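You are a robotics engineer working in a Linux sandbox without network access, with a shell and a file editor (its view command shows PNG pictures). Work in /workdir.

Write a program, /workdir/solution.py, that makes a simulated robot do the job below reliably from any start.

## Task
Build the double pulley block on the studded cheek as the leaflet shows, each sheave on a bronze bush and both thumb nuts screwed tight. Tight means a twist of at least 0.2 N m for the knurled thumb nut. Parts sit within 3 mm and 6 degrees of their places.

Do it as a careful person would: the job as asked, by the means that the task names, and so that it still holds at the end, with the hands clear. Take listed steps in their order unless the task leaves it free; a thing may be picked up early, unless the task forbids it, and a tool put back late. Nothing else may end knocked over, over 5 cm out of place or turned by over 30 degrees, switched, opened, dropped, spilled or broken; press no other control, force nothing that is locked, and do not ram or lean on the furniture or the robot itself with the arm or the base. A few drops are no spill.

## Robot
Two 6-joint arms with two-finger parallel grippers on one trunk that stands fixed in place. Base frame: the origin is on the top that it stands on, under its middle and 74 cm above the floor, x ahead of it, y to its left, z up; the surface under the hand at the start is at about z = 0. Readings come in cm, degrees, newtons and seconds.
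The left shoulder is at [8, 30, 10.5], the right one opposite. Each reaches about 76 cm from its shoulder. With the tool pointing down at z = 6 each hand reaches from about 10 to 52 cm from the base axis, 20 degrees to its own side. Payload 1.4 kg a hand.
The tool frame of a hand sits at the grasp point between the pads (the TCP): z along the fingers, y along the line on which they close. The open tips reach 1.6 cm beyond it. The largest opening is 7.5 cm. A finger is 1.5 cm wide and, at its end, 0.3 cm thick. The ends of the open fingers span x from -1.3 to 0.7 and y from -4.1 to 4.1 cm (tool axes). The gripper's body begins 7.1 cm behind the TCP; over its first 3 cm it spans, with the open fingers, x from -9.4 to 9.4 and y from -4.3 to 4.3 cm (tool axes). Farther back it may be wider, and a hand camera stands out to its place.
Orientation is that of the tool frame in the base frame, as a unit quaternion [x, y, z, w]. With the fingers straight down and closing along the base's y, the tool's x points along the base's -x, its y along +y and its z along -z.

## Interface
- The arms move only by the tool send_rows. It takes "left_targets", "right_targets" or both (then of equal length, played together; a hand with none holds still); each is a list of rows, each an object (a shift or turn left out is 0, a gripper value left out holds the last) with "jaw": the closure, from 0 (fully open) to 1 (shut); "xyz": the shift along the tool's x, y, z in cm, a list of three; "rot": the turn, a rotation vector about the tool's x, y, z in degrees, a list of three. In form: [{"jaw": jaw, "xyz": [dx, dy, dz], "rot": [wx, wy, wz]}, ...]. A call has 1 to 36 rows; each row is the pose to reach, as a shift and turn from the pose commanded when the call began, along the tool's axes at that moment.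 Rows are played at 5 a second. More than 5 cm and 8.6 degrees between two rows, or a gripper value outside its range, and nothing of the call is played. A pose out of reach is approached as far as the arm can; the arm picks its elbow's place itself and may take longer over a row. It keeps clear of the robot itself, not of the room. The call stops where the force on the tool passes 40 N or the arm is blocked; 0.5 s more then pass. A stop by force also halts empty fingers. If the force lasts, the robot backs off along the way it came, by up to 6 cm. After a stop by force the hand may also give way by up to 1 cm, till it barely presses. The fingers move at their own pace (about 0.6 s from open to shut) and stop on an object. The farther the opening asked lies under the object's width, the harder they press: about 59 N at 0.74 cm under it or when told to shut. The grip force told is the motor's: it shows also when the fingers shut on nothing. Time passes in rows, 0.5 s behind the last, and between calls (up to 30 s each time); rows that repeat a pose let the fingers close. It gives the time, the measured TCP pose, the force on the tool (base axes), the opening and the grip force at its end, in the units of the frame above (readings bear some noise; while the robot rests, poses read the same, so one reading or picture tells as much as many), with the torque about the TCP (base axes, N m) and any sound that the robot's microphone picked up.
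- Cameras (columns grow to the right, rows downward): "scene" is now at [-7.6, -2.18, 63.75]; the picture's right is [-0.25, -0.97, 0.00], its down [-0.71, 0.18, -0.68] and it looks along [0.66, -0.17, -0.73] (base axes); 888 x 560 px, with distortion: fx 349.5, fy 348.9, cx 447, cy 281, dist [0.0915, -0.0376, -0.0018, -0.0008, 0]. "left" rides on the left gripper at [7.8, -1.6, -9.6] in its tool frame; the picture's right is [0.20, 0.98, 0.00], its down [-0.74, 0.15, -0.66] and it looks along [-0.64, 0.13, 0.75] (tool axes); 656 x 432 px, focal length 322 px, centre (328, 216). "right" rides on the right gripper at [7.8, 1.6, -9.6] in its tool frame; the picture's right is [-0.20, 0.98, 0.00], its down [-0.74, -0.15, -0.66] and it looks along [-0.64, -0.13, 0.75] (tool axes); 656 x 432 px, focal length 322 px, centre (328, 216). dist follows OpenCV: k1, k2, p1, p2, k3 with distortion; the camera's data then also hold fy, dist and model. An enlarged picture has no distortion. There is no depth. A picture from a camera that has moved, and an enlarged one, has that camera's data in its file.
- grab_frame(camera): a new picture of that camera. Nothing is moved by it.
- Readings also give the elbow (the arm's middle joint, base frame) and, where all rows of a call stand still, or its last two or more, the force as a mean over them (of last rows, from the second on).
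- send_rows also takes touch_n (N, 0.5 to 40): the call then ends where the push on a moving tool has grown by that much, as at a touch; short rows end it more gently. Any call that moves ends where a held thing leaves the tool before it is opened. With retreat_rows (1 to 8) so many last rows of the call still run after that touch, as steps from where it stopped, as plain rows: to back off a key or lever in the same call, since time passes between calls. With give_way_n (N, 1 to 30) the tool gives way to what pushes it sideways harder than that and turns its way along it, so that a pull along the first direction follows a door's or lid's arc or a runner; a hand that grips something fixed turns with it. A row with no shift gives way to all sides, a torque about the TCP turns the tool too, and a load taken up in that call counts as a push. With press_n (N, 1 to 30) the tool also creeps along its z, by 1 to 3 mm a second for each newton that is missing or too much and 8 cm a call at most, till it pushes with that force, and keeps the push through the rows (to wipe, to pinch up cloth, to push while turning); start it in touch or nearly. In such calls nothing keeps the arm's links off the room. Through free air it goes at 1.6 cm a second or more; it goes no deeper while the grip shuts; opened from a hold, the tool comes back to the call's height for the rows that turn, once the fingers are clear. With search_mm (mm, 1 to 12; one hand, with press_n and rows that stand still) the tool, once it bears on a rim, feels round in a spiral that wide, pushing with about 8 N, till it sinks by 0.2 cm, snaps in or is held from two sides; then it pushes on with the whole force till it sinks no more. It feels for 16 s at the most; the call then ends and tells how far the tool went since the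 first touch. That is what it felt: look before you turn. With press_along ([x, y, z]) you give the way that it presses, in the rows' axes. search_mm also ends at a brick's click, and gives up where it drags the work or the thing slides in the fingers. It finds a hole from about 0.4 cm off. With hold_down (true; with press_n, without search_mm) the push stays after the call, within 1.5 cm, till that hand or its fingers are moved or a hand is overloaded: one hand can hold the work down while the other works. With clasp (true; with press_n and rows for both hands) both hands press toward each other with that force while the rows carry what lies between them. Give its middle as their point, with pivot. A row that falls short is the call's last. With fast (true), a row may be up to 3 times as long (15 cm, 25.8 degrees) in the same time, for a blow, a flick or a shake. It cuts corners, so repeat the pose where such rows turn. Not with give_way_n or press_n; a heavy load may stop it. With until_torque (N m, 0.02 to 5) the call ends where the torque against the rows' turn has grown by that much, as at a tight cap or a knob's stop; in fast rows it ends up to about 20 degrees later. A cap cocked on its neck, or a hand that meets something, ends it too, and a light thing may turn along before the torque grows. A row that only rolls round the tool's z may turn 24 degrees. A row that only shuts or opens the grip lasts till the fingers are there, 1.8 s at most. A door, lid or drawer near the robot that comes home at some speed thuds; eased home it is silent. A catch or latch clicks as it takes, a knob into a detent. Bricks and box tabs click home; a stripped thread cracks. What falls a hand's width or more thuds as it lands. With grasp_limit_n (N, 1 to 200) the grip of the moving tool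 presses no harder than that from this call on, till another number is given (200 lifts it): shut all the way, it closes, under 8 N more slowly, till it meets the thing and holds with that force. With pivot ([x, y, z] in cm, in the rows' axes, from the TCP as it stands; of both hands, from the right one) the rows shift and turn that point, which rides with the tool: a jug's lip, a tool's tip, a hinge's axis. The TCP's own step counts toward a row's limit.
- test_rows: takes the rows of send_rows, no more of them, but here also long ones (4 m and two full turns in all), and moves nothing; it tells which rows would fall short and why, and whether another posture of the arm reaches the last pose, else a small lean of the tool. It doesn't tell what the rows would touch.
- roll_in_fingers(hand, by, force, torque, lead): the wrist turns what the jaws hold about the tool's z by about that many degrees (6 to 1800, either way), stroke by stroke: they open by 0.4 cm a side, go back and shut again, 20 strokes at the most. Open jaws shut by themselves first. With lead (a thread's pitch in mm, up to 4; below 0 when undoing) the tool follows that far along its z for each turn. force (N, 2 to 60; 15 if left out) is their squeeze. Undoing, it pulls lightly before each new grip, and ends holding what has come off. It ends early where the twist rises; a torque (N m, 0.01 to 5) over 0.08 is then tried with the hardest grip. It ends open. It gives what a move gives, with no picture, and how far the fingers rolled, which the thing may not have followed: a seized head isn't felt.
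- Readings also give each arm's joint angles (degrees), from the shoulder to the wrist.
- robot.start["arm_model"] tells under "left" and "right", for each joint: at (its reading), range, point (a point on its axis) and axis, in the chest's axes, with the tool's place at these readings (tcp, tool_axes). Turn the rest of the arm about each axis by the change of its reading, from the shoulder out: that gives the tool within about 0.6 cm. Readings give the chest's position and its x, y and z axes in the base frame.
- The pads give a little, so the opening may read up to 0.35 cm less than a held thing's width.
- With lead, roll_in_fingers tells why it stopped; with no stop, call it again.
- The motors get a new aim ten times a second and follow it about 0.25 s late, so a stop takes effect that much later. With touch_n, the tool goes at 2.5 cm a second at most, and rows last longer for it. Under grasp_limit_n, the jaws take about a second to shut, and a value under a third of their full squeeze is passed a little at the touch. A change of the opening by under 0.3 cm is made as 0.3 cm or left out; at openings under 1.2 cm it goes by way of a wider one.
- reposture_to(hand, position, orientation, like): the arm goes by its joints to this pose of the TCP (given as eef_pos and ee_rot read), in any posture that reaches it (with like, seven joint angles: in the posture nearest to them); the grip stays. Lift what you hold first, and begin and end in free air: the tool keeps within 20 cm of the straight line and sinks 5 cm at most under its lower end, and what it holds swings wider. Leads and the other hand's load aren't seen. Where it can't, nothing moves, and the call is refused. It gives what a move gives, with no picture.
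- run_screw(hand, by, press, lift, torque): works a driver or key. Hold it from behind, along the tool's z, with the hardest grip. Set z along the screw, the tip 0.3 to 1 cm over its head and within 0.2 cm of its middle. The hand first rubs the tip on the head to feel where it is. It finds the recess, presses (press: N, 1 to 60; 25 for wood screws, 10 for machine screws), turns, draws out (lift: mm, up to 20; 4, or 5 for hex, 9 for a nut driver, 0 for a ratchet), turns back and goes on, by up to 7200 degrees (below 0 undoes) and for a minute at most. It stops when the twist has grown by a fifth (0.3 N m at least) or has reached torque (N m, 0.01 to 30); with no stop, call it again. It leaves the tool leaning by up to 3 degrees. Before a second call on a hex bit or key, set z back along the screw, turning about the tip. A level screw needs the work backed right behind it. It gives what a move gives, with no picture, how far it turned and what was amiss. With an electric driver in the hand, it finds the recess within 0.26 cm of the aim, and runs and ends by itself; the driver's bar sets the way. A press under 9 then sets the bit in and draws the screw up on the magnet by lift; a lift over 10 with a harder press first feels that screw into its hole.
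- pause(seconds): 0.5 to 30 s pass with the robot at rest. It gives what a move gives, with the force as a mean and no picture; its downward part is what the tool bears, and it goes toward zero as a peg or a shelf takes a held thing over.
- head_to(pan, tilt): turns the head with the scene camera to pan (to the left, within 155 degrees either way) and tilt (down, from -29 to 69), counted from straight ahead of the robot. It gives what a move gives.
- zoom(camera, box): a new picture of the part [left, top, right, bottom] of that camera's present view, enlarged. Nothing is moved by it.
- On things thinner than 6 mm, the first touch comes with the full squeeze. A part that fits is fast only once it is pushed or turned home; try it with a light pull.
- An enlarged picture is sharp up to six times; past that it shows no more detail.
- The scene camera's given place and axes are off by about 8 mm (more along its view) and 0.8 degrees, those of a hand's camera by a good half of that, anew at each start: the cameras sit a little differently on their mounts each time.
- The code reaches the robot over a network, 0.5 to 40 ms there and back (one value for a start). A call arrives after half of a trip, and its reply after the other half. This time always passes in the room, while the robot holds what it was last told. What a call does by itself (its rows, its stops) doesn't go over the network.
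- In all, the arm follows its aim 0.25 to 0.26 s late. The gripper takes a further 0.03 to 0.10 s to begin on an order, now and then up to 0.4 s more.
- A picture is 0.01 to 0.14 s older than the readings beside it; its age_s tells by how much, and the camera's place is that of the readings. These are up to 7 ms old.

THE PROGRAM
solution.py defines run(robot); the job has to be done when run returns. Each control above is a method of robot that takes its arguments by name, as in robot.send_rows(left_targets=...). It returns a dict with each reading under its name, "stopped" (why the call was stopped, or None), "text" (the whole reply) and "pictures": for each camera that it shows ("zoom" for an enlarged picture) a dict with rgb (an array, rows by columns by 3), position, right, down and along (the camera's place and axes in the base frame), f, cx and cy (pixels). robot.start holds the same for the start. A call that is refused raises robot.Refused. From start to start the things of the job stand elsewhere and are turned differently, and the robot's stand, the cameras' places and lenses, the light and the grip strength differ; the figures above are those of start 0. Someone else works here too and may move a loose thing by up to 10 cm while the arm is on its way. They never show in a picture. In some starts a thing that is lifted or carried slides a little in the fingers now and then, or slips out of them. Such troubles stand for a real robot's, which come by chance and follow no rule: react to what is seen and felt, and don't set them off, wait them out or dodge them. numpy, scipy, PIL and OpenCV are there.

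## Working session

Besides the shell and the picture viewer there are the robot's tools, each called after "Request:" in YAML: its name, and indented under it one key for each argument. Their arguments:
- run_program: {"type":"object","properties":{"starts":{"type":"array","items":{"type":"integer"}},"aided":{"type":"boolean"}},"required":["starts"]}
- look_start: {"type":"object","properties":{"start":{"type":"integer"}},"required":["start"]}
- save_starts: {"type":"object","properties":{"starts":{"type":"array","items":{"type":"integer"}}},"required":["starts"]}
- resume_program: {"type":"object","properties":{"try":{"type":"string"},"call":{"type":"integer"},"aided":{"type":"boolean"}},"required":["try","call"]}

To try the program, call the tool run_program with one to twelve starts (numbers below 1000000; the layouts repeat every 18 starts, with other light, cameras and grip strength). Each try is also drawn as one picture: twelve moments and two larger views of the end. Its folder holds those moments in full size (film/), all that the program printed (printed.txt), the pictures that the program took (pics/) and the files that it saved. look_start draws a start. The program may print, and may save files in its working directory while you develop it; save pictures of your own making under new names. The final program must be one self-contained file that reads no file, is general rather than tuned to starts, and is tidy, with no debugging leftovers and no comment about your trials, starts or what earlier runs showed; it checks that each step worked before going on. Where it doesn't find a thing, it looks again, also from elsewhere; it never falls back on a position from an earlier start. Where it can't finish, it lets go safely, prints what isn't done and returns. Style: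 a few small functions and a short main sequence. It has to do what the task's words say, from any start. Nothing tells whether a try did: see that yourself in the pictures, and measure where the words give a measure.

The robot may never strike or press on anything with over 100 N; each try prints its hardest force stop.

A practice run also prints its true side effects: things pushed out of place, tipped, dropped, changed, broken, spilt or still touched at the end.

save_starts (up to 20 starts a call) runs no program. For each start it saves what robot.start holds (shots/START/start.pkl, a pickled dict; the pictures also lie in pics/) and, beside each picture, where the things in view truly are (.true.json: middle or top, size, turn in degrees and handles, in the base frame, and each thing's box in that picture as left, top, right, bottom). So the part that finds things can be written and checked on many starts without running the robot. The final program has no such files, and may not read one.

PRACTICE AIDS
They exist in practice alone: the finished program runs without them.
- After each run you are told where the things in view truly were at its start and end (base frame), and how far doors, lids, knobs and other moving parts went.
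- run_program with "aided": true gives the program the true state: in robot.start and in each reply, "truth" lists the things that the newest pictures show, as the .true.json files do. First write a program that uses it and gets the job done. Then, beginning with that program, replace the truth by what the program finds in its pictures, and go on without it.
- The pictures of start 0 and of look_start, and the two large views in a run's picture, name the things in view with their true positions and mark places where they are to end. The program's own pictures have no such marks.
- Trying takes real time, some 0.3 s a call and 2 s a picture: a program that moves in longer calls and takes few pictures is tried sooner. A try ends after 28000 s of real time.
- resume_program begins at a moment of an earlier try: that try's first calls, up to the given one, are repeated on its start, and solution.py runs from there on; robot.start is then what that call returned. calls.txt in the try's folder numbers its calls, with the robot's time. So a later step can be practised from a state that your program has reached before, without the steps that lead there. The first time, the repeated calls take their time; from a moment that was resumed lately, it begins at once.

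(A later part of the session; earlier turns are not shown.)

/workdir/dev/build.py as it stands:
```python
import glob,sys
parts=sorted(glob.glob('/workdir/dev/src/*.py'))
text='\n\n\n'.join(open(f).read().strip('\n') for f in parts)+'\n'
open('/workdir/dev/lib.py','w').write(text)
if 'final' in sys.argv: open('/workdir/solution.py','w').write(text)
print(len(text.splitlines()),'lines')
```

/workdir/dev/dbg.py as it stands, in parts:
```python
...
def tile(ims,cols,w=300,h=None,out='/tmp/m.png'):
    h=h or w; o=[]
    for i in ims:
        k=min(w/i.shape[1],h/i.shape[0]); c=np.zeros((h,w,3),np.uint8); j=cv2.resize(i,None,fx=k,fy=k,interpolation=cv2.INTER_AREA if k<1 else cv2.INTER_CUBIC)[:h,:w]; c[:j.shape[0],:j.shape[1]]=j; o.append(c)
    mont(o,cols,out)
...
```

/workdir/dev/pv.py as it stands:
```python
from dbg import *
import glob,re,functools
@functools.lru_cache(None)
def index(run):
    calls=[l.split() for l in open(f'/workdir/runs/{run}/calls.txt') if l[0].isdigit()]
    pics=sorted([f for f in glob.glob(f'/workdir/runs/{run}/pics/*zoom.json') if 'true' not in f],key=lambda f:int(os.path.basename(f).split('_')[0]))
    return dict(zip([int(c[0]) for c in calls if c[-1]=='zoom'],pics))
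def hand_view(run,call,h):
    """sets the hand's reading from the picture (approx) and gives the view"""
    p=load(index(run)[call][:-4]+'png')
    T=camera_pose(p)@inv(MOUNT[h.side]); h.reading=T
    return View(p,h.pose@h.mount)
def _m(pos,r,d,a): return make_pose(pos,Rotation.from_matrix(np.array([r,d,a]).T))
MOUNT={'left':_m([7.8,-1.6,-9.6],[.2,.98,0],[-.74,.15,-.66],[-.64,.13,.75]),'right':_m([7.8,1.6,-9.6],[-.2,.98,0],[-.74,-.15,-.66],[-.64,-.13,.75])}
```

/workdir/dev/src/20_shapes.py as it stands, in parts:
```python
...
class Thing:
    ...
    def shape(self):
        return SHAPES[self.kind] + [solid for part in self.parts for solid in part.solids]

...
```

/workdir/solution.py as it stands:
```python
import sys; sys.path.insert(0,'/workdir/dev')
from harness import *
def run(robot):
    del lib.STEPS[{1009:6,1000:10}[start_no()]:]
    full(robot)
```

View /tmp/m.png

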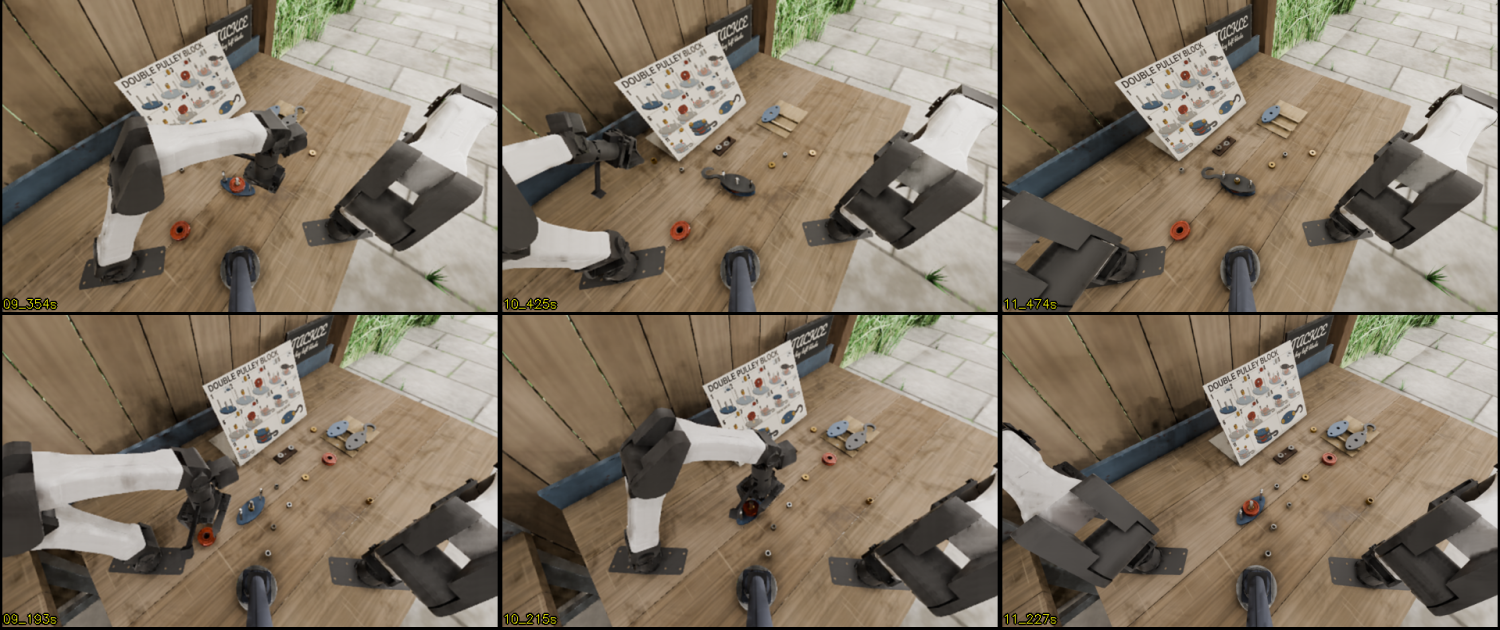

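```bash
cd /workdir; python3 dev/build.py final; cp solution.py dev/final_v2.py; awk 'length>120' solution.py | wc -l; python3 -m pyflakes solution.py 2>&1 | head; diff dev/final_v1.py solution.py | grep -c '^[<>]'
```

```text
1665 lines
0
python3.13: No module named pyflakes
71
```

Request:
run_program:
  starts: [1018,1019,1020,1021,1022,1023,1024,1025,1026,1027,1028,1029]

```text
start 1018: the program ran to its end; ended at 1416 s after 865 calls; force stops 0; side effects: none; picture: runs/045_start1018/film.png
truly, at the start (base frame, cm): studded cheek middle [29.3, -6.1, 3.9], turned -122.0 degrees; hook plate middle [52.8, -29.0, 2.2], turned -46.0 degrees; top cheek middle [57.3, -20.9, 2.2], turned -45.0 degrees; bronze bush middle [22.8, -13.5, 0.9], turned 34.0 degrees; rope sheave middle [21.3, 10.0, 0.8], turned 17.0 degrees; steel spacer middle [35.0, -21.6, 0.9], turned 48.0 degrees; steel spacer middle [12.6, -5.9, 0.9], turned 46.0 degrees; bronze bush middle [39.4, 26.7, 0.9], turned -65.0 degrees; rope sheave middle [12.7, 16.2, 0.8], turned 178.0 degrees; steel spacer middle [33.8, 16.9, 0.9], turned 24.0 degrees; steel spacer middle [36.7, 11.2, 0.9], turned 26.0 degrees; thick washer middle [41.4, 3.2, 2.3], turned -45.0 degrees; thick washer middle [44.2, 0.0, 0.9], turned -64.0 degrees; knurled thumb nut middle [31.3, -15.6, 0.6], turned 155.0 degrees; knurled thumb nut middle [34.4, -32.4, 0.6], turned 25.0 degrees; pulley leaflet middle [60.2, 10.2, 13.3], turned -45.0 degrees
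truly, at the end (base frame, cm): studded cheek middle [25.4, -2.0, 3.9], turned -139.0 degrees; hook plate middle [28.1, 0.3, 3.0], turned 40.0 degrees; top cheek middle [25.5, -2.0, 5.6], turned 41.0 degrees; bronze bush middle [25.4, -1.9, 4.3], turned -82.0 degrees; rope sheave middle [25.4, -1.9, 4.2], turned 71.0 degrees; steel spacer middle [29.0, 1.1, 4.3], turned -164.0 degrees; steel spacer middle [21.8, -5.0, 1.7], turned -54.0 degrees; thick washer middle [29.0, 1.1, 6.1], turned -36.0 degrees; knurled thumb nut middle [29.0, 1.1, 6.8], turned 105.0 degrees; knurled thumb nut middle [21.9, -5.0, 6.8], turned 76.0 degrees
Setback: the nut is not in the fingers
The block is built and both nuts are tight.

start 1019: the program ran to its end; ended at 1325 s after 824 calls; force stops 0; side effects: none; picture: runs/045_start1019/film.png
truly, at the start (base frame, cm): studded cheek middle [27.2, -13.5, 3.9], turned 79.0 degrees; hook plate middle [31.5, -37.9, 2.2], turned -90.0 degrees; top cheek middle [39.2, -35.7, 2.2], turned -89.0 degrees; bronze bush middle [28.4, 9.9, 0.9], turned -78.0 degrees; rope sheave middle [37.3, 8.4, 0.8], turned 105.0 degrees; steel spacer middle [47.6, 6.9, 0.9], turned -141.0 degrees; steel spacer middle [35.8, -8.4, 0.9], turned 116.0 degrees; bronze bush middle [17.9, -3.1, 0.9], turned -61.0 degrees; rope sheave middle [14.4, 3.4, 0.8], turned -111.0 degrees; steel spacer middle [18.7, -10.7, 0.9], turned -36.0 degrees; steel spacer middle [47.4, 28.2, 0.9], turned 152.0 degrees; thick washer middle [46.6, -8.9, 0.9], turned -82.0 degrees; thick washer middle [46.5, -13.0, 2.3], turned -90.0 degrees; knurled thumb nut middle [23.6, -25.2, 0.6], turned 16.0 degrees; knurled thumb nut middle [48.4, -26.5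, 0.6], turned 102.0 degrees; pulley leaflet middle [65.4, -10.8, 13.3], turned -91.0 degrees
truly, at the end (base frame, cm): studded cheek middle [24.6, 1.7, 3.9], turned 102.0 degrees; hook plate middle [23.9, 5.1, 3.0], turned 102.0 degrees; top cheek middle [24.6, 1.7, 5.6], turned 101.0 degrees; rope sheave middle [24.7, 1.7, 4.2], turned 58.0 degrees; steel spacer middle [23.7, 6.3, 4.3], turned 61.0 degrees; rope sheave middle [24.7, 1.8, 1.6], turned -119.0 degrees; steel spacer middle [25.5, -2.9, 4.3], turned 80.0 degrees; thick washer middle [23.7, 6.4, 6.1], turned 99.0 degrees; knurled thumb nut middle [23.7, 6.3, 6.8], turned 77.0 degrees; knurled thumb nut middle [25.6, -2.9, 6.8], turned 25.0 degrees
Setback: the top cheek is not where it was
The block is built and both nuts are tight.

start 1020: the program ran to its end; ended at 1401 s after 842 calls; force stops 0; side effects: none; picture: runs/045_start1020/film.png
truly, at the start (base frame, cm): studded cheek middle [27.3, 5.2, 3.9], turned -105.0 degrees; hook plate middle [26.5, -32.9, 2.2], turned -90.0 degrees; top cheek middle [35.7, -30.3, 2.2], turned -90.0 degrees; bronze bush middle [15.4, 1.0, 0.9], turned 27.0 degrees; rope sheave middle [15.0, 23.5, 0.8], turned -111.0 degrees; steel spacer middle [28.9, -13.8, 0.9], turned -135.0 degrees; steel spacer middle [38.6, 10.5, 0.9], turned -12.0 degrees; bronze bush middle [45.1, 12.0, 0.9], turned 137.0 degrees; rope sheave middle [31.1, 31.8, 0.8], turned 172.0 degrees; steel spacer middle [26.1, -8.1, 0.9], turned 87.0 degrees; steel spacer middle [45.9, -12.8, 0.9], turned -34.0 degrees; thick washer middle [41.5, -2.0, 2.3], turned -90.0 degrees; thick washer middle [41.5, -8.0, 2.3], turned -90.0 degrees; knurled thumb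 nut middle [18.4, -12.5, 0.6], turned 111.0 degrees; knurled thumb nut middle [13.7, -11.2, 0.6], turned -177.0 degrees; pulley leaflet middle [60.2, -9.8, 13.3], turned -90.0 degrees
truly, at the end (base frame, cm): studded cheek middle [24.2, 3.0, 3.9], turned -64.0 degrees; hook plate middle [22.7, 6.0, 3.0], turned 116.0 degrees; top cheek middle [24.2, 3.0, 5.6], turned 115.0 degrees; rope sheave middle [24.3, 3.0, 1.6], turned -93.0 degrees; steel spacer middle [26.3, -1.2, 1.7], turned -27.0 degrees; bronze bush middle [24.2, 3.0, 4.3], turned 127.0 degrees; rope sheave middle [24.3, 3.0, 4.2], turned 109.0 degrees; knurled thumb nut middle [22.2, 7.2, 6.8], turned 83.0 degrees; knurled thumb nut middle [26.3, -1.2, 6.8], turned 129.0 degrees
The block is built and both nuts are tight.

start 1021: the program ran to its end; ended at 1380 s after 830 calls; force stops 0; side effects: none; picture: runs/045_start1021/film.png
truly, at the start (base frame, cm): studded cheek middle [31.8, -8.1, 3.9], turned -167.0 degrees; hook plate middle [31.5, -37.9, 2.2], turned -90.0 degrees; top cheek middle [40.0, -35.2, 2.2], turned -89.0 degrees; bronze bush middle [40.1, -23.8, 0.9], turned -87.0 degrees; rope sheave middle [39.3, 6.3, 0.8], turned 96.0 degrees; steel spacer middle [40.4, -18.4, 0.9], turned 95.0 degrees; steel spacer middle [21.9, -13.1, 0.9], turned 54.0 degrees; bronze bush middle [36.8, 18.5, 0.9], turned 7.0 degrees; rope sheave middle [36.3, 32.2, 0.8], turned -84.0 degrees; steel spacer middle [35.2, 23.8, 0.9], turned 175.0 degrees; steel spacer middle [25.5, 6.9, 0.9], turned 160.0 degrees; thick washer middle [46.5, -7.0, 2.3], turned -90.0 degrees; thick washer middle [46.5, -13.0, 2.3], turned -90.0 degrees; knurled thumb nut middle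 [48.3, -21.6, 0.6], turned -12.0 degrees; knurled thumb nut middle [33.2, -17.8, 0.6], turned 137.0 degrees; pulley leaflet middle [65.6, -14.6, 13.3], turned -91.0 degrees
truly, at the end (base frame, cm): studded cheek middle [17.3, -1.3, 3.9], turned -107.0 degrees; hook plate middle [18.3, 2.0, 3.0], turned 73.0 degrees; top cheek middle [17.3, -1.2, 5.6], turned 73.0 degrees; rope sheave middle [17.3, -1.3, 1.6], turned 27.0 degrees; bronze bush middle [17.3, -1.3, 1.7], turned -78.0 degrees; rope sheave middle [17.3, -1.2, 4.2], turned 173.0 degrees; steel spacer middle [15.9, -5.7, 4.3], turned 80.0 degrees; thick washer middle [18.6, 3.3, 6.1], turned 51.0 degrees; knurled thumb nut middle [15.9, -5.8, 6.8], turned -83.0 degrees; knurled thumb nut middle [18.7, 3.2, 6.8], turned 122.0 degrees
The block is built and both nuts are tight.

start 1022: the program ran to its end; ended at 1772 s after 1292 calls; force stops 0; side effects: none; picture: runs/045_start1022/film.png
truly, at the start (base frame, cm): studded cheek middle [3.3, -51.5, 3.9], turned 156.0 degrees; hook plate middle [27.6, -62.9, 2.2], turned -93.0 degrees; top cheek middle [35.7, -60.3, 2.2], turned -90.0 degrees; bronze bush middle [39.9, -19.8, 0.9], turned 167.0 degrees; rope sheave middle [13.8, -39.7, 0.8], turned -28.0 degrees; steel spacer middle [21.0, -19.6, 0.9], turned -21.0 degrees; steel spacer middle [15.8, -17.8, 0.9], turned 103.0 degrees; bronze bush middle [14.1, -13.4, 0.9], turned 77.0 degrees; rope sheave middle [54.3, -11.6, 0.8], turned 11.0 degrees; steel spacer middle [42.6, 3.1, 0.9], turned 176.0 degrees; steel spacer middle [33.6, -9.9, 0.9], turned 131.0 degrees; thick washer middle [41.7, -33.4, 1.6], turned -107.0 degrees; thick washer middle [41.5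, -38.0, 2.3], turned -90.0 degrees; knurled thumb nut middle [20.0, -57.8, 0.6], turned 180.0 degrees; knurled thumb nut middle [34.4, -45.7, 0.6], turned 44.0 degrees; pulley leaflet middle [60.7, -42.5, 13.3], turned -89.0 degrees
truly, at the end (base frame, cm): studded cheek middle [18.3, -0.7, 3.9], turned -106.0 degrees; hook plate middle [19.2, 2.6, 3.0], turned 74.0 degrees; top cheek middle [18.3, -0.6, 5.6], turned 74.0 degrees; rope sheave middle [18.3, -0.7, 4.2], turned 43.0 degrees; rope sheave middle [18.2, -0.7, 1.6], turned -23.0 degrees; knurled thumb nut middle [17.0, -5.2, 6.8], turned -84.0 degrees; knurled thumb nut middle [19.6, 3.8, 6.8], turned 50.0 degrees
Setback: the sheave is not where it was
Setback: the washer is not on its seat
The block is built and both nuts are tight.

start 1023: the program ran to its end; ended at 1407 s after 852 calls; force stops 0; side effects: none; picture: runs/045_start1023/film.png
truly, at the start (base frame, cm): studded cheek middle [30.5, -10.1, 3.9], turned -87.0 degrees; hook plate middle [31.5, -37.9, 2.2], turned -90.0 degrees; top cheek middle [40.7, -35.3, 2.2], turned -90.0 degrees; bronze bush middle [19.7, -8.8, 0.9], turned -69.0 degrees; rope sheave middle [40.4, 4.8, 0.8], turned 114.0 degrees; steel spacer middle [38.8, -4.4, 0.9], turned 103.0 degrees; steel spacer middle [32.2, 10.2, 0.9], turned -52.0 degrees; bronze bush middle [19.4, -14.8, 0.9], turned -2.0 degrees; rope sheave middle [48.9, 15.0, 0.8], turned -53.0 degrees; steel spacer middle [23.1, 10.0, 0.9], turned 12.0 degrees; steel spacer middle [36.3, 13.8, 0.9], turned 156.0 degrees; thick washer middle [46.5, -7.0, 2.3], turned -90.0 degrees; thick washer middle [46.5, -13.0, 2.3], turned -90.0 degrees; knurled thumb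 nut middle [33.8, 0.6, 0.6], turned -178.0 degrees; knurled thumb nut middle [47.8, -30.3, 0.6], turned 115.0 degrees; pulley leaflet middle [65.5, -10.1, 13.3], turned -89.0 degrees
truly, at the end (base frame, cm): studded cheek middle [20.0, 0.3, 3.9], turned -91.0 degrees; hook plate middle [20.1, 3.7, 3.0], turned 89.0 degrees; top cheek middle [20.0, 0.4, 5.6], turned 89.0 degrees; rope sheave middle [20.0, 0.3, 1.6], turned 9.0 degrees; rope sheave middle [20.0, 0.3, 4.2], turned 129.0 degrees; thick washer middle [20.0, 5.0, 6.1], turned -117.0 degrees; knurled thumb nut middle [19.9, -4.4, 6.8], turned -169.0 degrees; knurled thumb nut middle [20.1, 5.0, 6.8], turned 60.0 degrees
Setback: the sheave is not in the fingers
The block is built and both nuts are tight.

start 1024: the program ran to its end; ended at 1472 s after 947 calls; force stops 0; side effects: none; picture: runs/045_start1024/film.png
truly, at the start (base frame, cm): studded cheek middle [26.3, 14.3, 3.9], turned 60.0 degrees; hook plate middle [31.5, -37.9, 2.2], turned -90.0 degrees; top cheek middle [40.7, -35.3, 2.2], turned -90.0 degrees; bronze bush middle [62.5, 10.3, 0.9], turned 174.0 degrees; rope sheave middle [41.2, 11.8, 0.8], turned 43.0 degrees; steel spacer middle [47.9, 7.1, 0.9], turned -25.0 degrees; steel spacer middle [39.6, -16.0, 0.9], turned -115.0 degrees; bronze bush middle [41.1, -2.0, 0.9], turned -172.0 degrees; rope sheave middle [43.5, 20.5, 0.8], turned 9.0 degrees; steel spacer middle [13.4, -13.2, 0.9], turned -95.0 degrees; steel spacer middle [43.5, 26.4, 0.9], turned -138.0 degrees; thick washer middle [46.8, -9.1, 0.9], turned -92.0 degrees; thick washer middle [46.4, -13.0, 2.3], turned -89.0 degrees; knurled thumb nut middle [46.7, -46.2, 0.6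], turned -104.0 degrees; knurled thumb nut middle [25.0, -17.2, 0.6], turned -82.0 degrees; pulley leaflet middle [62.9, -19.0, 13.3], turned -86.0 degrees
truly, at the end (base frame, cm): studded cheek middle [19.4, -0.8, 3.9], turned 74.0 degrees; hook plate middle [20.3, 2.4, 3.0], turned 74.0 degrees; top cheek middle [19.4, -0.7, 5.6], turned 74.0 degrees; rope sheave middle [19.4, -0.9, 1.6], turned -38.0 degrees; steel spacer middle [20.7, 3.6, 4.3], turned 144.0 degrees; rope sheave middle [19.4, -0.8, 4.2], turned -68.0 degrees; steel spacer middle [18.1, -5.3, 4.3], turned 128.0 degrees; thick washer middle [20.6, 3.7, 6.1], turned -82.0 degrees; knurled thumb nut middle [18.1, -5.3, 6.8], turned -48.0 degrees; knurled thumb nut middle [20.7, 3.7, 6.8], turned -8.0 degrees
Setback: the washer is not in the fingers
The block is built and both nuts are tight.

start 1025: the program ran to its end; ended at 1396 s after 825 calls; force stops 0; side effects: none; picture: runs/045_start1025/film.png
truly, at the start (base frame, cm): studded cheek middle [37.4, -37.1, 3.9], turned 153.0 degrees; hook plate middle [52.6, -29.3, 2.2], turned -45.0 degrees; top cheek middle [57.3, -20.9, 2.2], turned -45.0 degrees; bronze bush middle [24.4, -8.3, 0.9], turned 54.0 degrees; rope sheave middle [11.2, -0.9, 0.8], turned 27.0 degrees; steel spacer middle [4.5, 12.2, 0.9], turned -81.0 degrees; steel spacer middle [6.4, 3.6, 0.9], turned 161.0 degrees; bronze bush middle [32.2, 11.2, 0.9], turned -45.0 degrees; rope sheave middle [32.4, -9.0, 0.8], turned -26.0 degrees; steel spacer middle [22.1, -0.4, 0.9], turned 83.0 degrees; steel spacer middle [21.8, 13.0, 0.9], turned -91.0 degrees; thick washer middle [41.4, 3.2, 2.3], turned -45.0 degrees; thick washer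 middle [45.6, -1.1, 2.3], turned -45.0 degrees; knurled thumb nut middle [31.6, 3.0, 0.6], turned -70.0 degrees; knurled thumb nut middle [16.1, -15.8, 0.6], turned 143.0 degrees; pulley leaflet middle [57.9, 13.2, 13.3], turned -44.0 degrees
truly, at the end (base frame, cm): studded cheek middle [16.5, 7.5, 3.9], turned 134.0 degrees; hook plate middle [18.8, 5.0, 3.0], turned -46.0 degrees; top cheek middle [16.5, 7.5, 5.6], turned 134.0 degrees; rope sheave middle [16.5, 7.5, 1.6], turned 60.0 degrees; bronze bush middle [16.5, 7.5, 1.7], turned -58.0 degrees; rope sheave middle [16.4, 7.5, 4.2], turned -151.0 degrees; thick washer middle [19.8, 4.1, 6.1], turned 40.0 degrees; knurled thumb nut middle [19.8, 4.2, 6.8], turned -145.0 degrees; knurled thumb nut middle [13.2, 10.9, 6.8], turned 21.0 degrees
Setback: the sheave is not where it was
The block is built and both nuts are tight.

start 1026: the program ran to its end; ended at 1309 s after 812 calls; force stops 0; side effects: none; picture: runs/045_start1026/film.png
truly, at the start (base frame, cm): studded cheek middle [29.1, -0.1, 3.9], turned 178.0 degrees; hook plate middle [31.5, -37.9, 2.2], turned -90.0 degrees; top cheek middle [40.7, -35.3, 2.2], turned -90.0 degrees; bronze bush middle [19.9, -7.0, 0.9], turned 19.0 degrees; rope sheave middle [38.5, -13.8, 0.8], turned -9.0 degrees; steel spacer middle [51.5, -24.3, 0.9], turned -141.0 degrees; steel spacer middle [25.6, 9.7, 0.9], turned 48.0 degrees; bronze bush middle [51.7, 5.1, 0.9], turned 147.0 degrees; rope sheave middle [42.2, 29.6, 0.8], turned -131.0 degrees; steel spacer middle [42.1, 3.0, 0.9], turned -108.0 degrees; steel spacer middle [36.2, -7.0, 0.9], turned 90.0 degrees; thick washer middle [46.5, -7.0, 2.3], turned -90.0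 degrees; thick washer middle [47.1, -10.9, 0.9], turned -89.0 degrees; knurled thumb nut middle [20.9, -14.1, 0.6], turned -69.0 degrees; knurled thumb nut middle [42.5, -23.1, 0.6], turned 21.0 degrees; pulley leaflet middle [65.8, -8.9, 13.3], turned -90.0 degrees
truly, at the end (base frame, cm): studded cheek middle [19.9, 3.3, 3.9], turned -61.0 degrees; hook plate middle [18.3, 6.3, 3.0], turned 119.0 degrees; top cheek middle [20.0, 3.4, 5.6], turned 119.0 degrees; rope sheave middle [19.9, 3.3, 1.6], turned 81.0 degrees; bronze bush middle [20.0, 3.3, 4.3], turned 87.0 degrees; rope sheave middle [20.0, 3.3, 4.2], turned 163.0 degrees; thick washer middle [17.7, 7.4, 6.1], turned 59.0 degrees; knurled thumb nut middle [17.6, 7.4, 6.8], turned -135.0 degrees; knurled thumb nut middle [22.2, -0.8, 6.8], turned 31.0 degrees
The block is built and both nuts are tight.

start 1027: the program ran to its end; ended at 1432 s after 837 calls; force stops 0; side effects: none; picture: runs/045_start1027/film.png
truly, at the start (base frame, cm): studded cheek middle [22.5, 2.5, 3.9], turned 141.0 degrees; hook plate middle [56.7, -39.5, 2.2], turned -42.0 degrees; top cheek middle [60.8, -31.5, 2.2], turned -45.0 degrees; bronze bush middle [27.8, -36.1, 0.9], turned 125.0 degrees; rope sheave middle [45.3, -26.0, 0.8], turned 39.0 degrees; steel spacer middle [31.5, -5.8, 0.9], turned 103.0 degrees; steel spacer middle [16.7, -4.6, 0.9], turned 2.0 degrees; bronze bush middle [31.0, -22.6, 0.9], turned 89.0 degrees; rope sheave middle [12.9, 15.2, 0.8], turned -90.0 degrees; steel spacer middle [8.8, -3.0, 0.9], turned -99.0 degrees; steel spacer middle [24.5, -9.8, 0.9], turned 132.0 degrees; thick washer middle [44.9, -7.4, 2.3], turned -45.0 degrees; thick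 washer middle [49.1, -11.7, 2.3], turned -45.0 degrees; knurled thumb nut middle [36.2, -16.3, 0.6], turned 76.0 degrees; knurled thumb nut middle [61.4, -22.0, 0.6], turned 27.0 degrees; pulley leaflet middle [62.3, 0.8, 13.3], turned -41.0 degrees
truly, at the end (base frame, cm): studded cheek middle [22.4, 2.1, 3.9], turned 112.0 degrees; hook plate middle [21.1, 5.2, 3.0], turned 113.0 degrees; top cheek middle [22.4, 2.1, 5.6], turned 111.0 degrees; rope sheave middle [22.5, 2.1, 4.2], turned 139.0 degrees; rope sheave middle [22.4, 2.1, 1.6], turned -158.0 degrees; thick washer middle [20.6, 6.4, 6.1], turned 74.0 degrees; knurled thumb nut middle [24.1, -2.3, 6.8], turned 58.0 degrees; knurled thumb nut middle [20.6, 6.5, 6.8], turned 57.0 degrees
The block is built and both nuts are tight.

start 1028: the program ran to its end; ended at 1334 s after 836 calls; force stops 0; side effects: none; picture: runs/045_start1028/film.png
truly, at the start (base frame, cm): studded cheek middle [27.9, -1.2, 3.9], turned 144.0 degrees; hook plate middle [59.7, -36.4, 2.2], turned -45.0 degrees; top cheek middle [64.3, -28.0, 2.2], turned -45.0 degrees; bronze bush middle [40.6, -13.3, 0.9], turned -36.0 degrees; rope sheave middle [47.6, -17.1, 0.8], turned 114.0 degrees; steel spacer middle [35.7, -25.9, 0.9], turned -11.0 degrees; steel spacer middle [19.9, 6.9, 0.9], turned 149.0 degrees; bronze bush middle [8.4, 1.4, 0.9], turned 166.0 degrees; rope sheave middle [32.5, 10.3, 0.8], turned -126.0 degrees; steel spacer middle [50.3, 0.0, 0.9], turned 179.0 degrees; steel spacer middle [44.1, -1.0, 0.9], turned 102.0 degrees; thick washer middle [49.2, -5.5, 0.9], turned -41.0 degrees; thick washer middle [52.7, -8.1, 2.3], turned -45.0 degrees; knurled thumb nut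 middle [22.3, -21.0, 0.6], turned -71.0 degrees; knurled thumb nut middle [50.2, -25.5, 0.6], turned 65.0 degrees; pulley leaflet middle [62.2, 7.4, 13.3], turned -43.0 degrees
truly, at the end (base frame, cm): studded cheek middle [22.7, -1.2, 3.9], turned -135.0 degrees; hook plate middle [25.2, 1.2, 3.0], turned 45.0 degrees; top cheek middle [22.7, -1.2, 5.6], turned 45.0 degrees; rope sheave middle [22.7, -1.2, 4.2], turned 89.0 degrees; rope sheave middle [22.7, -1.2, 1.6], turned 149.0 degrees; thick washer middle [26.0, 2.1, 6.1], turned 66.0 degrees; knurled thumb nut middle [26.0, 2.2, 6.8], turned -125.0 degrees; knurled thumb nut middle [19.4, -4.5, 6.8], turned 1.0 degrees
Setback: the washer is not in the fingers
The block is built and both nuts are tight.

start 1029: the program ran to its end; ended at 1718 s after 1041 calls; force stops 0; side effects: none; picture: runs/045_start1029/film.png
truly, at the start (base frame, cm): studded cheek middle [25.0, -3.3, 3.9], turned -13.0 degrees; hook plate middle [31.5, -27.9, 2.2], turned -90.0 degrees; top cheek middle [40.7, -25.3, 2.2], turned -90.0 degrees; bronze bush middle [28.4, 16.7, 0.9], turned -33.0 degrees; rope sheave middle [37.9, 3.9, 0.8], turned 71.0 degrees; steel spacer middle [15.1, -11.6, 0.9], turned -94.0 degrees; steel spacer middle [27.2, -10.6, 0.9], turned -126.0 degrees; bronze bush middle [57.5, 27.4, 0.9], turned -135.0 degrees; rope sheave middle [17.2, 30.5, 0.8], turned 76.0 degrees; steel spacer middle [19.8, 12.3, 0.9], turned 114.0 degrees; steel spacer middle [23.4, 37.8, 0.9], turned -177.0 degrees; thick washer middle [47.2, 1.4, 0.9], turned -84.0 degrees; thick washer middle [46.5, -3.0, 2.3], turned -90.0 degrees; knurled thumb nut middle [40.4, -4.3, 0.6],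 turned -46.0 degrees; knurled thumb nut middle [50.0, -10.9, 0.6], turned 22.0 degrees; pulley leaflet middle [66.2, 1.5, 13.3], turned -89.0 degrees
truly, at the end (base frame, cm): studded cheek middle [17.3, 1.7, 3.9], turned -113.0 degrees; hook plate middle [18.6, 4.8, 3.0], turned 68.0 degrees; top cheek middle [17.3, 1.7, 5.6], turned 67.0 degrees; rope sheave middle [17.3, 1.6, 1.6], turned -2.0 degrees; bronze bush middle [17.4, 1.7, 4.3], turned 112.0 degrees; rope sheave middle [17.4, 1.7, 4.2], turned -85.0 degrees; thick washer middle [19.1, 6.0, 6.1], turned -117.0 degrees; knurled thumb nut middle [15.5, -2.7, 6.8], turned -127.0 degrees; knurled thumb nut middle [19.1, 6.0, 6.8], turned 57.0 degrees
The block is built and both nuts are tight.
```

```bash
cd /workdir; export PYTHONPATH=dev:$PYTHONPATH OMP_NUM_THREADS=1; cat > dev/t57.py <<'E'
# end frames of a run, and the leaflet's shift between the first scene picture and the end
from pv import *
ims=[];blk=[]
for d in sorted(glob.glob('runs/%s_start*'%sys.argv[1])):
    last=cv2.imread(sorted(glob.glob(d+'/film/*'))[-1]); first=cv2.imread(d+'/pics/005_scene.png'); first=cv2.resize(first,last.shape[1::-1],interpolation=cv2.INTER_AREA)
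    def mask(im):
        lab=cv2.cvtColor(im,cv2.COLOR_BGR2Lab).astype(float); return lab
    im=last.copy(); cv2.putText(im,d[-4:],(5,25),0,.9,(0,255,255),2); ims.append(im)
    dif=cv2.absdiff(cv2.GaussianBlur(first,(0,0),1),cv2.GaussianBlur(last,(0,0),1)); dif=np.clip(dif.astype(int)*3,0,255).astype(np.uint8); cv2.putText(dif,d[-4:],(5,25),0,.9,(0,255,255),2); blk.append(dif)
tile(ims,3,600,378); tile(blk,4,400,252,out='/tmp/n.png')
E
python3 dev/t57.py 045
```

```text
(no output)
```

View /tmp/m.png

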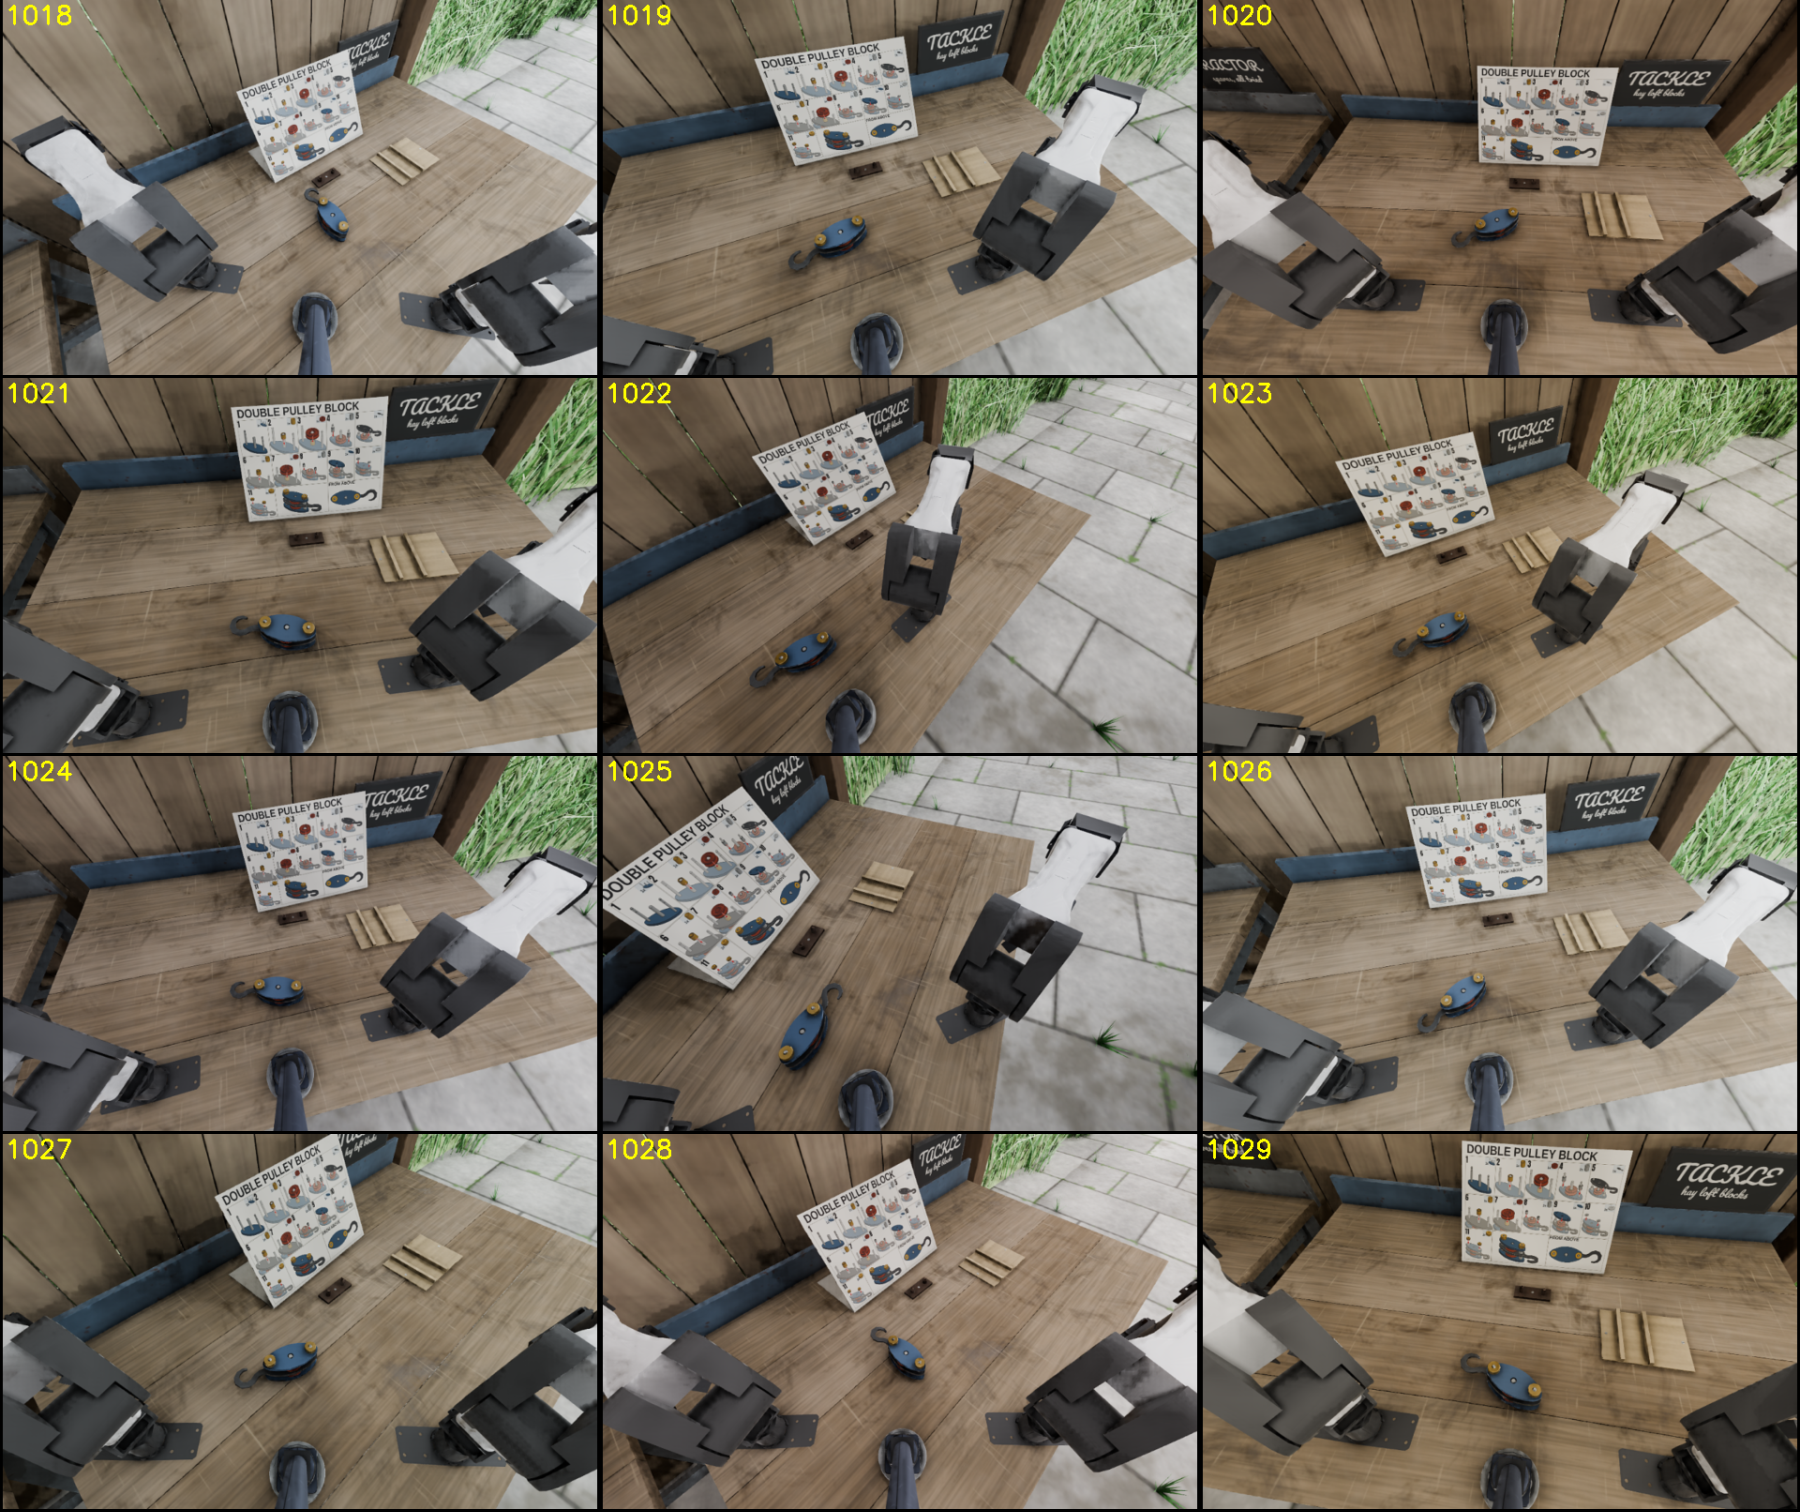

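View /tmp/n.png

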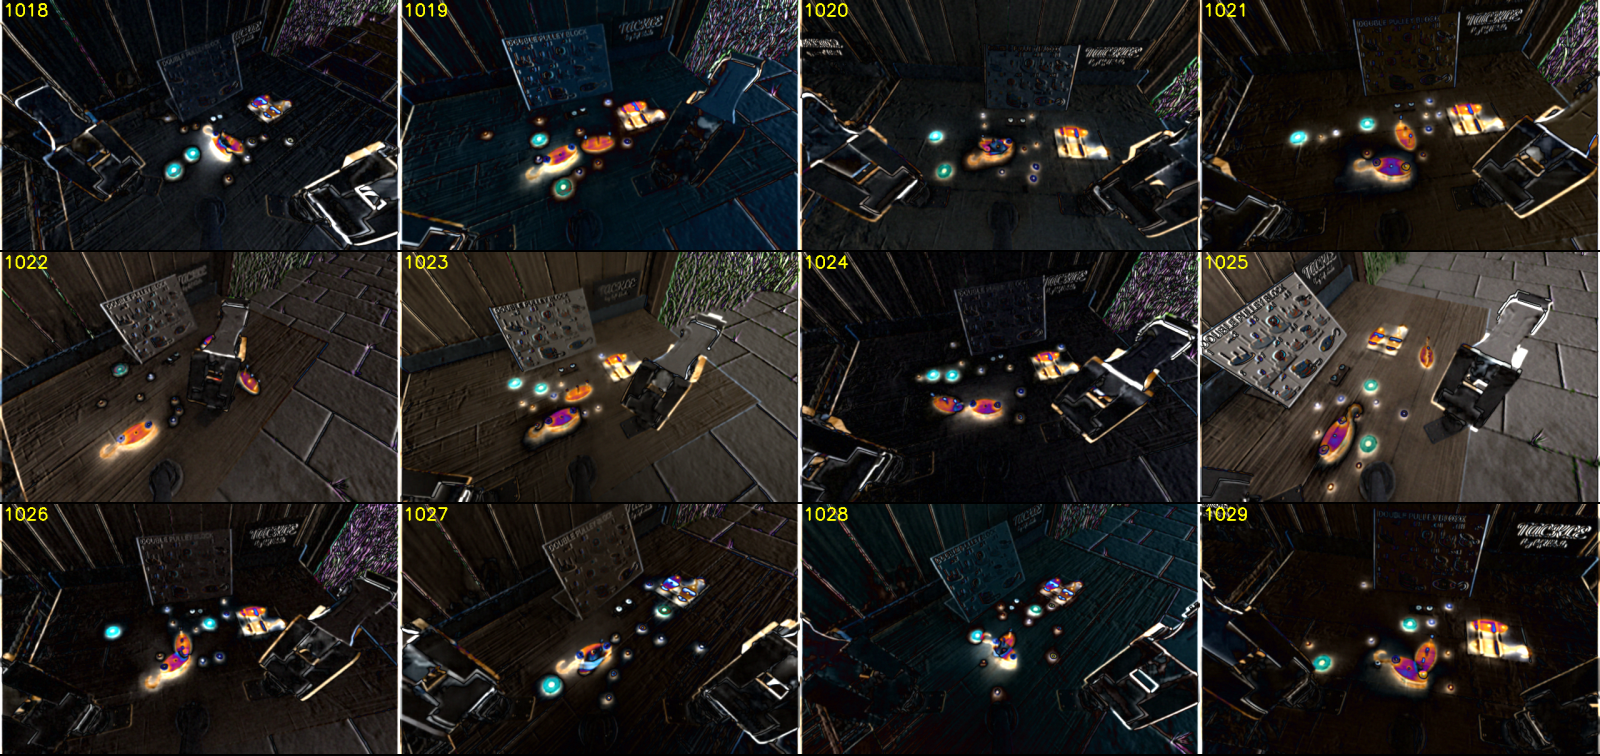

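```bash
cd /workdir; export PYTHONPATH=dev:$PYTHONPATH OMP_NUM_THREADS=1; for s in 1018 1019 1022 1023 1024 1025 1028 1029; do echo $s $(grep grab_frame runs/045_start$s/calls.txt | awk '{printf "%s@%d ",$1,$2}') total $(tail -1 runs/045_start$s/calls.txt); done; python3 - <<'E'
from pv import *
ims=[]
for s in range(1018,1030):
    I=index('045_start%d'%s); c=sorted(I)
    for k in (c[-1],):
        im=cv2.imread(I[k][:-4]+'png'); cv2.putText(im,'%d %d'%(s,k),(5,25),0,.9,(0,255,255),2); ims.append(im)
tile(ims,4,400,264)
E
```

```text
1018 4@9 78@143 594@867 total 865 1416.0 s send_rows
1019 4@10 76@138 408@587 total 824 1325.2 s send_rows
1022 4@10 73@141 99@180 162@255 546@807 576@838 604@859 632@887 662@912 692@952 720@972 748@990 779@1009 810@1023 838@1034 866@1044 896@1056 total 1292 1772.3 s send_rows
1023 4@10 75@141 340@479 total 852 1407.3 s send_rows
1024 4@10 79@129 495@702 total 947 1471.5 s send_rows
1025 4@9 75@147 315@459 total 825 1395.6 s send_rows
1028 4@10 71@143 458@655 total 836 1333.7 s send_rows
1029 4@10 80@150 total 1041 1717.6 s send_rows
```

View /tmp/m.png

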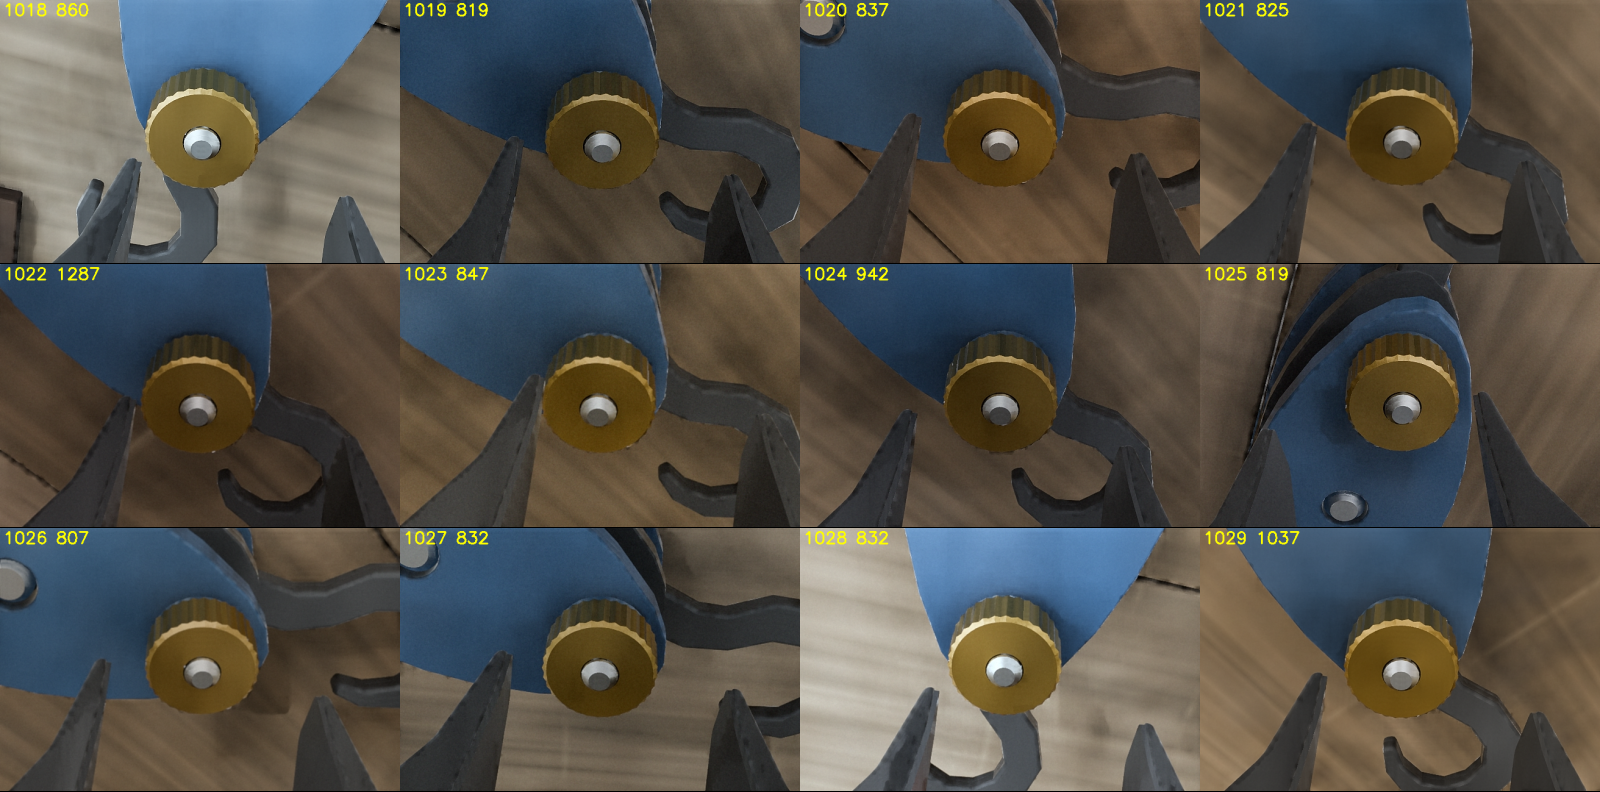

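```bash
cd /workdir && cmp solution.py dev/final_v2.py && echo same && wc -l solution.py && ls; ls -d */ | head -50
```

```text
same
1665 solution.py
dev
pics
runs
shots
solution.py
start0
dev/
pics/
runs/
shots/
start0/
```

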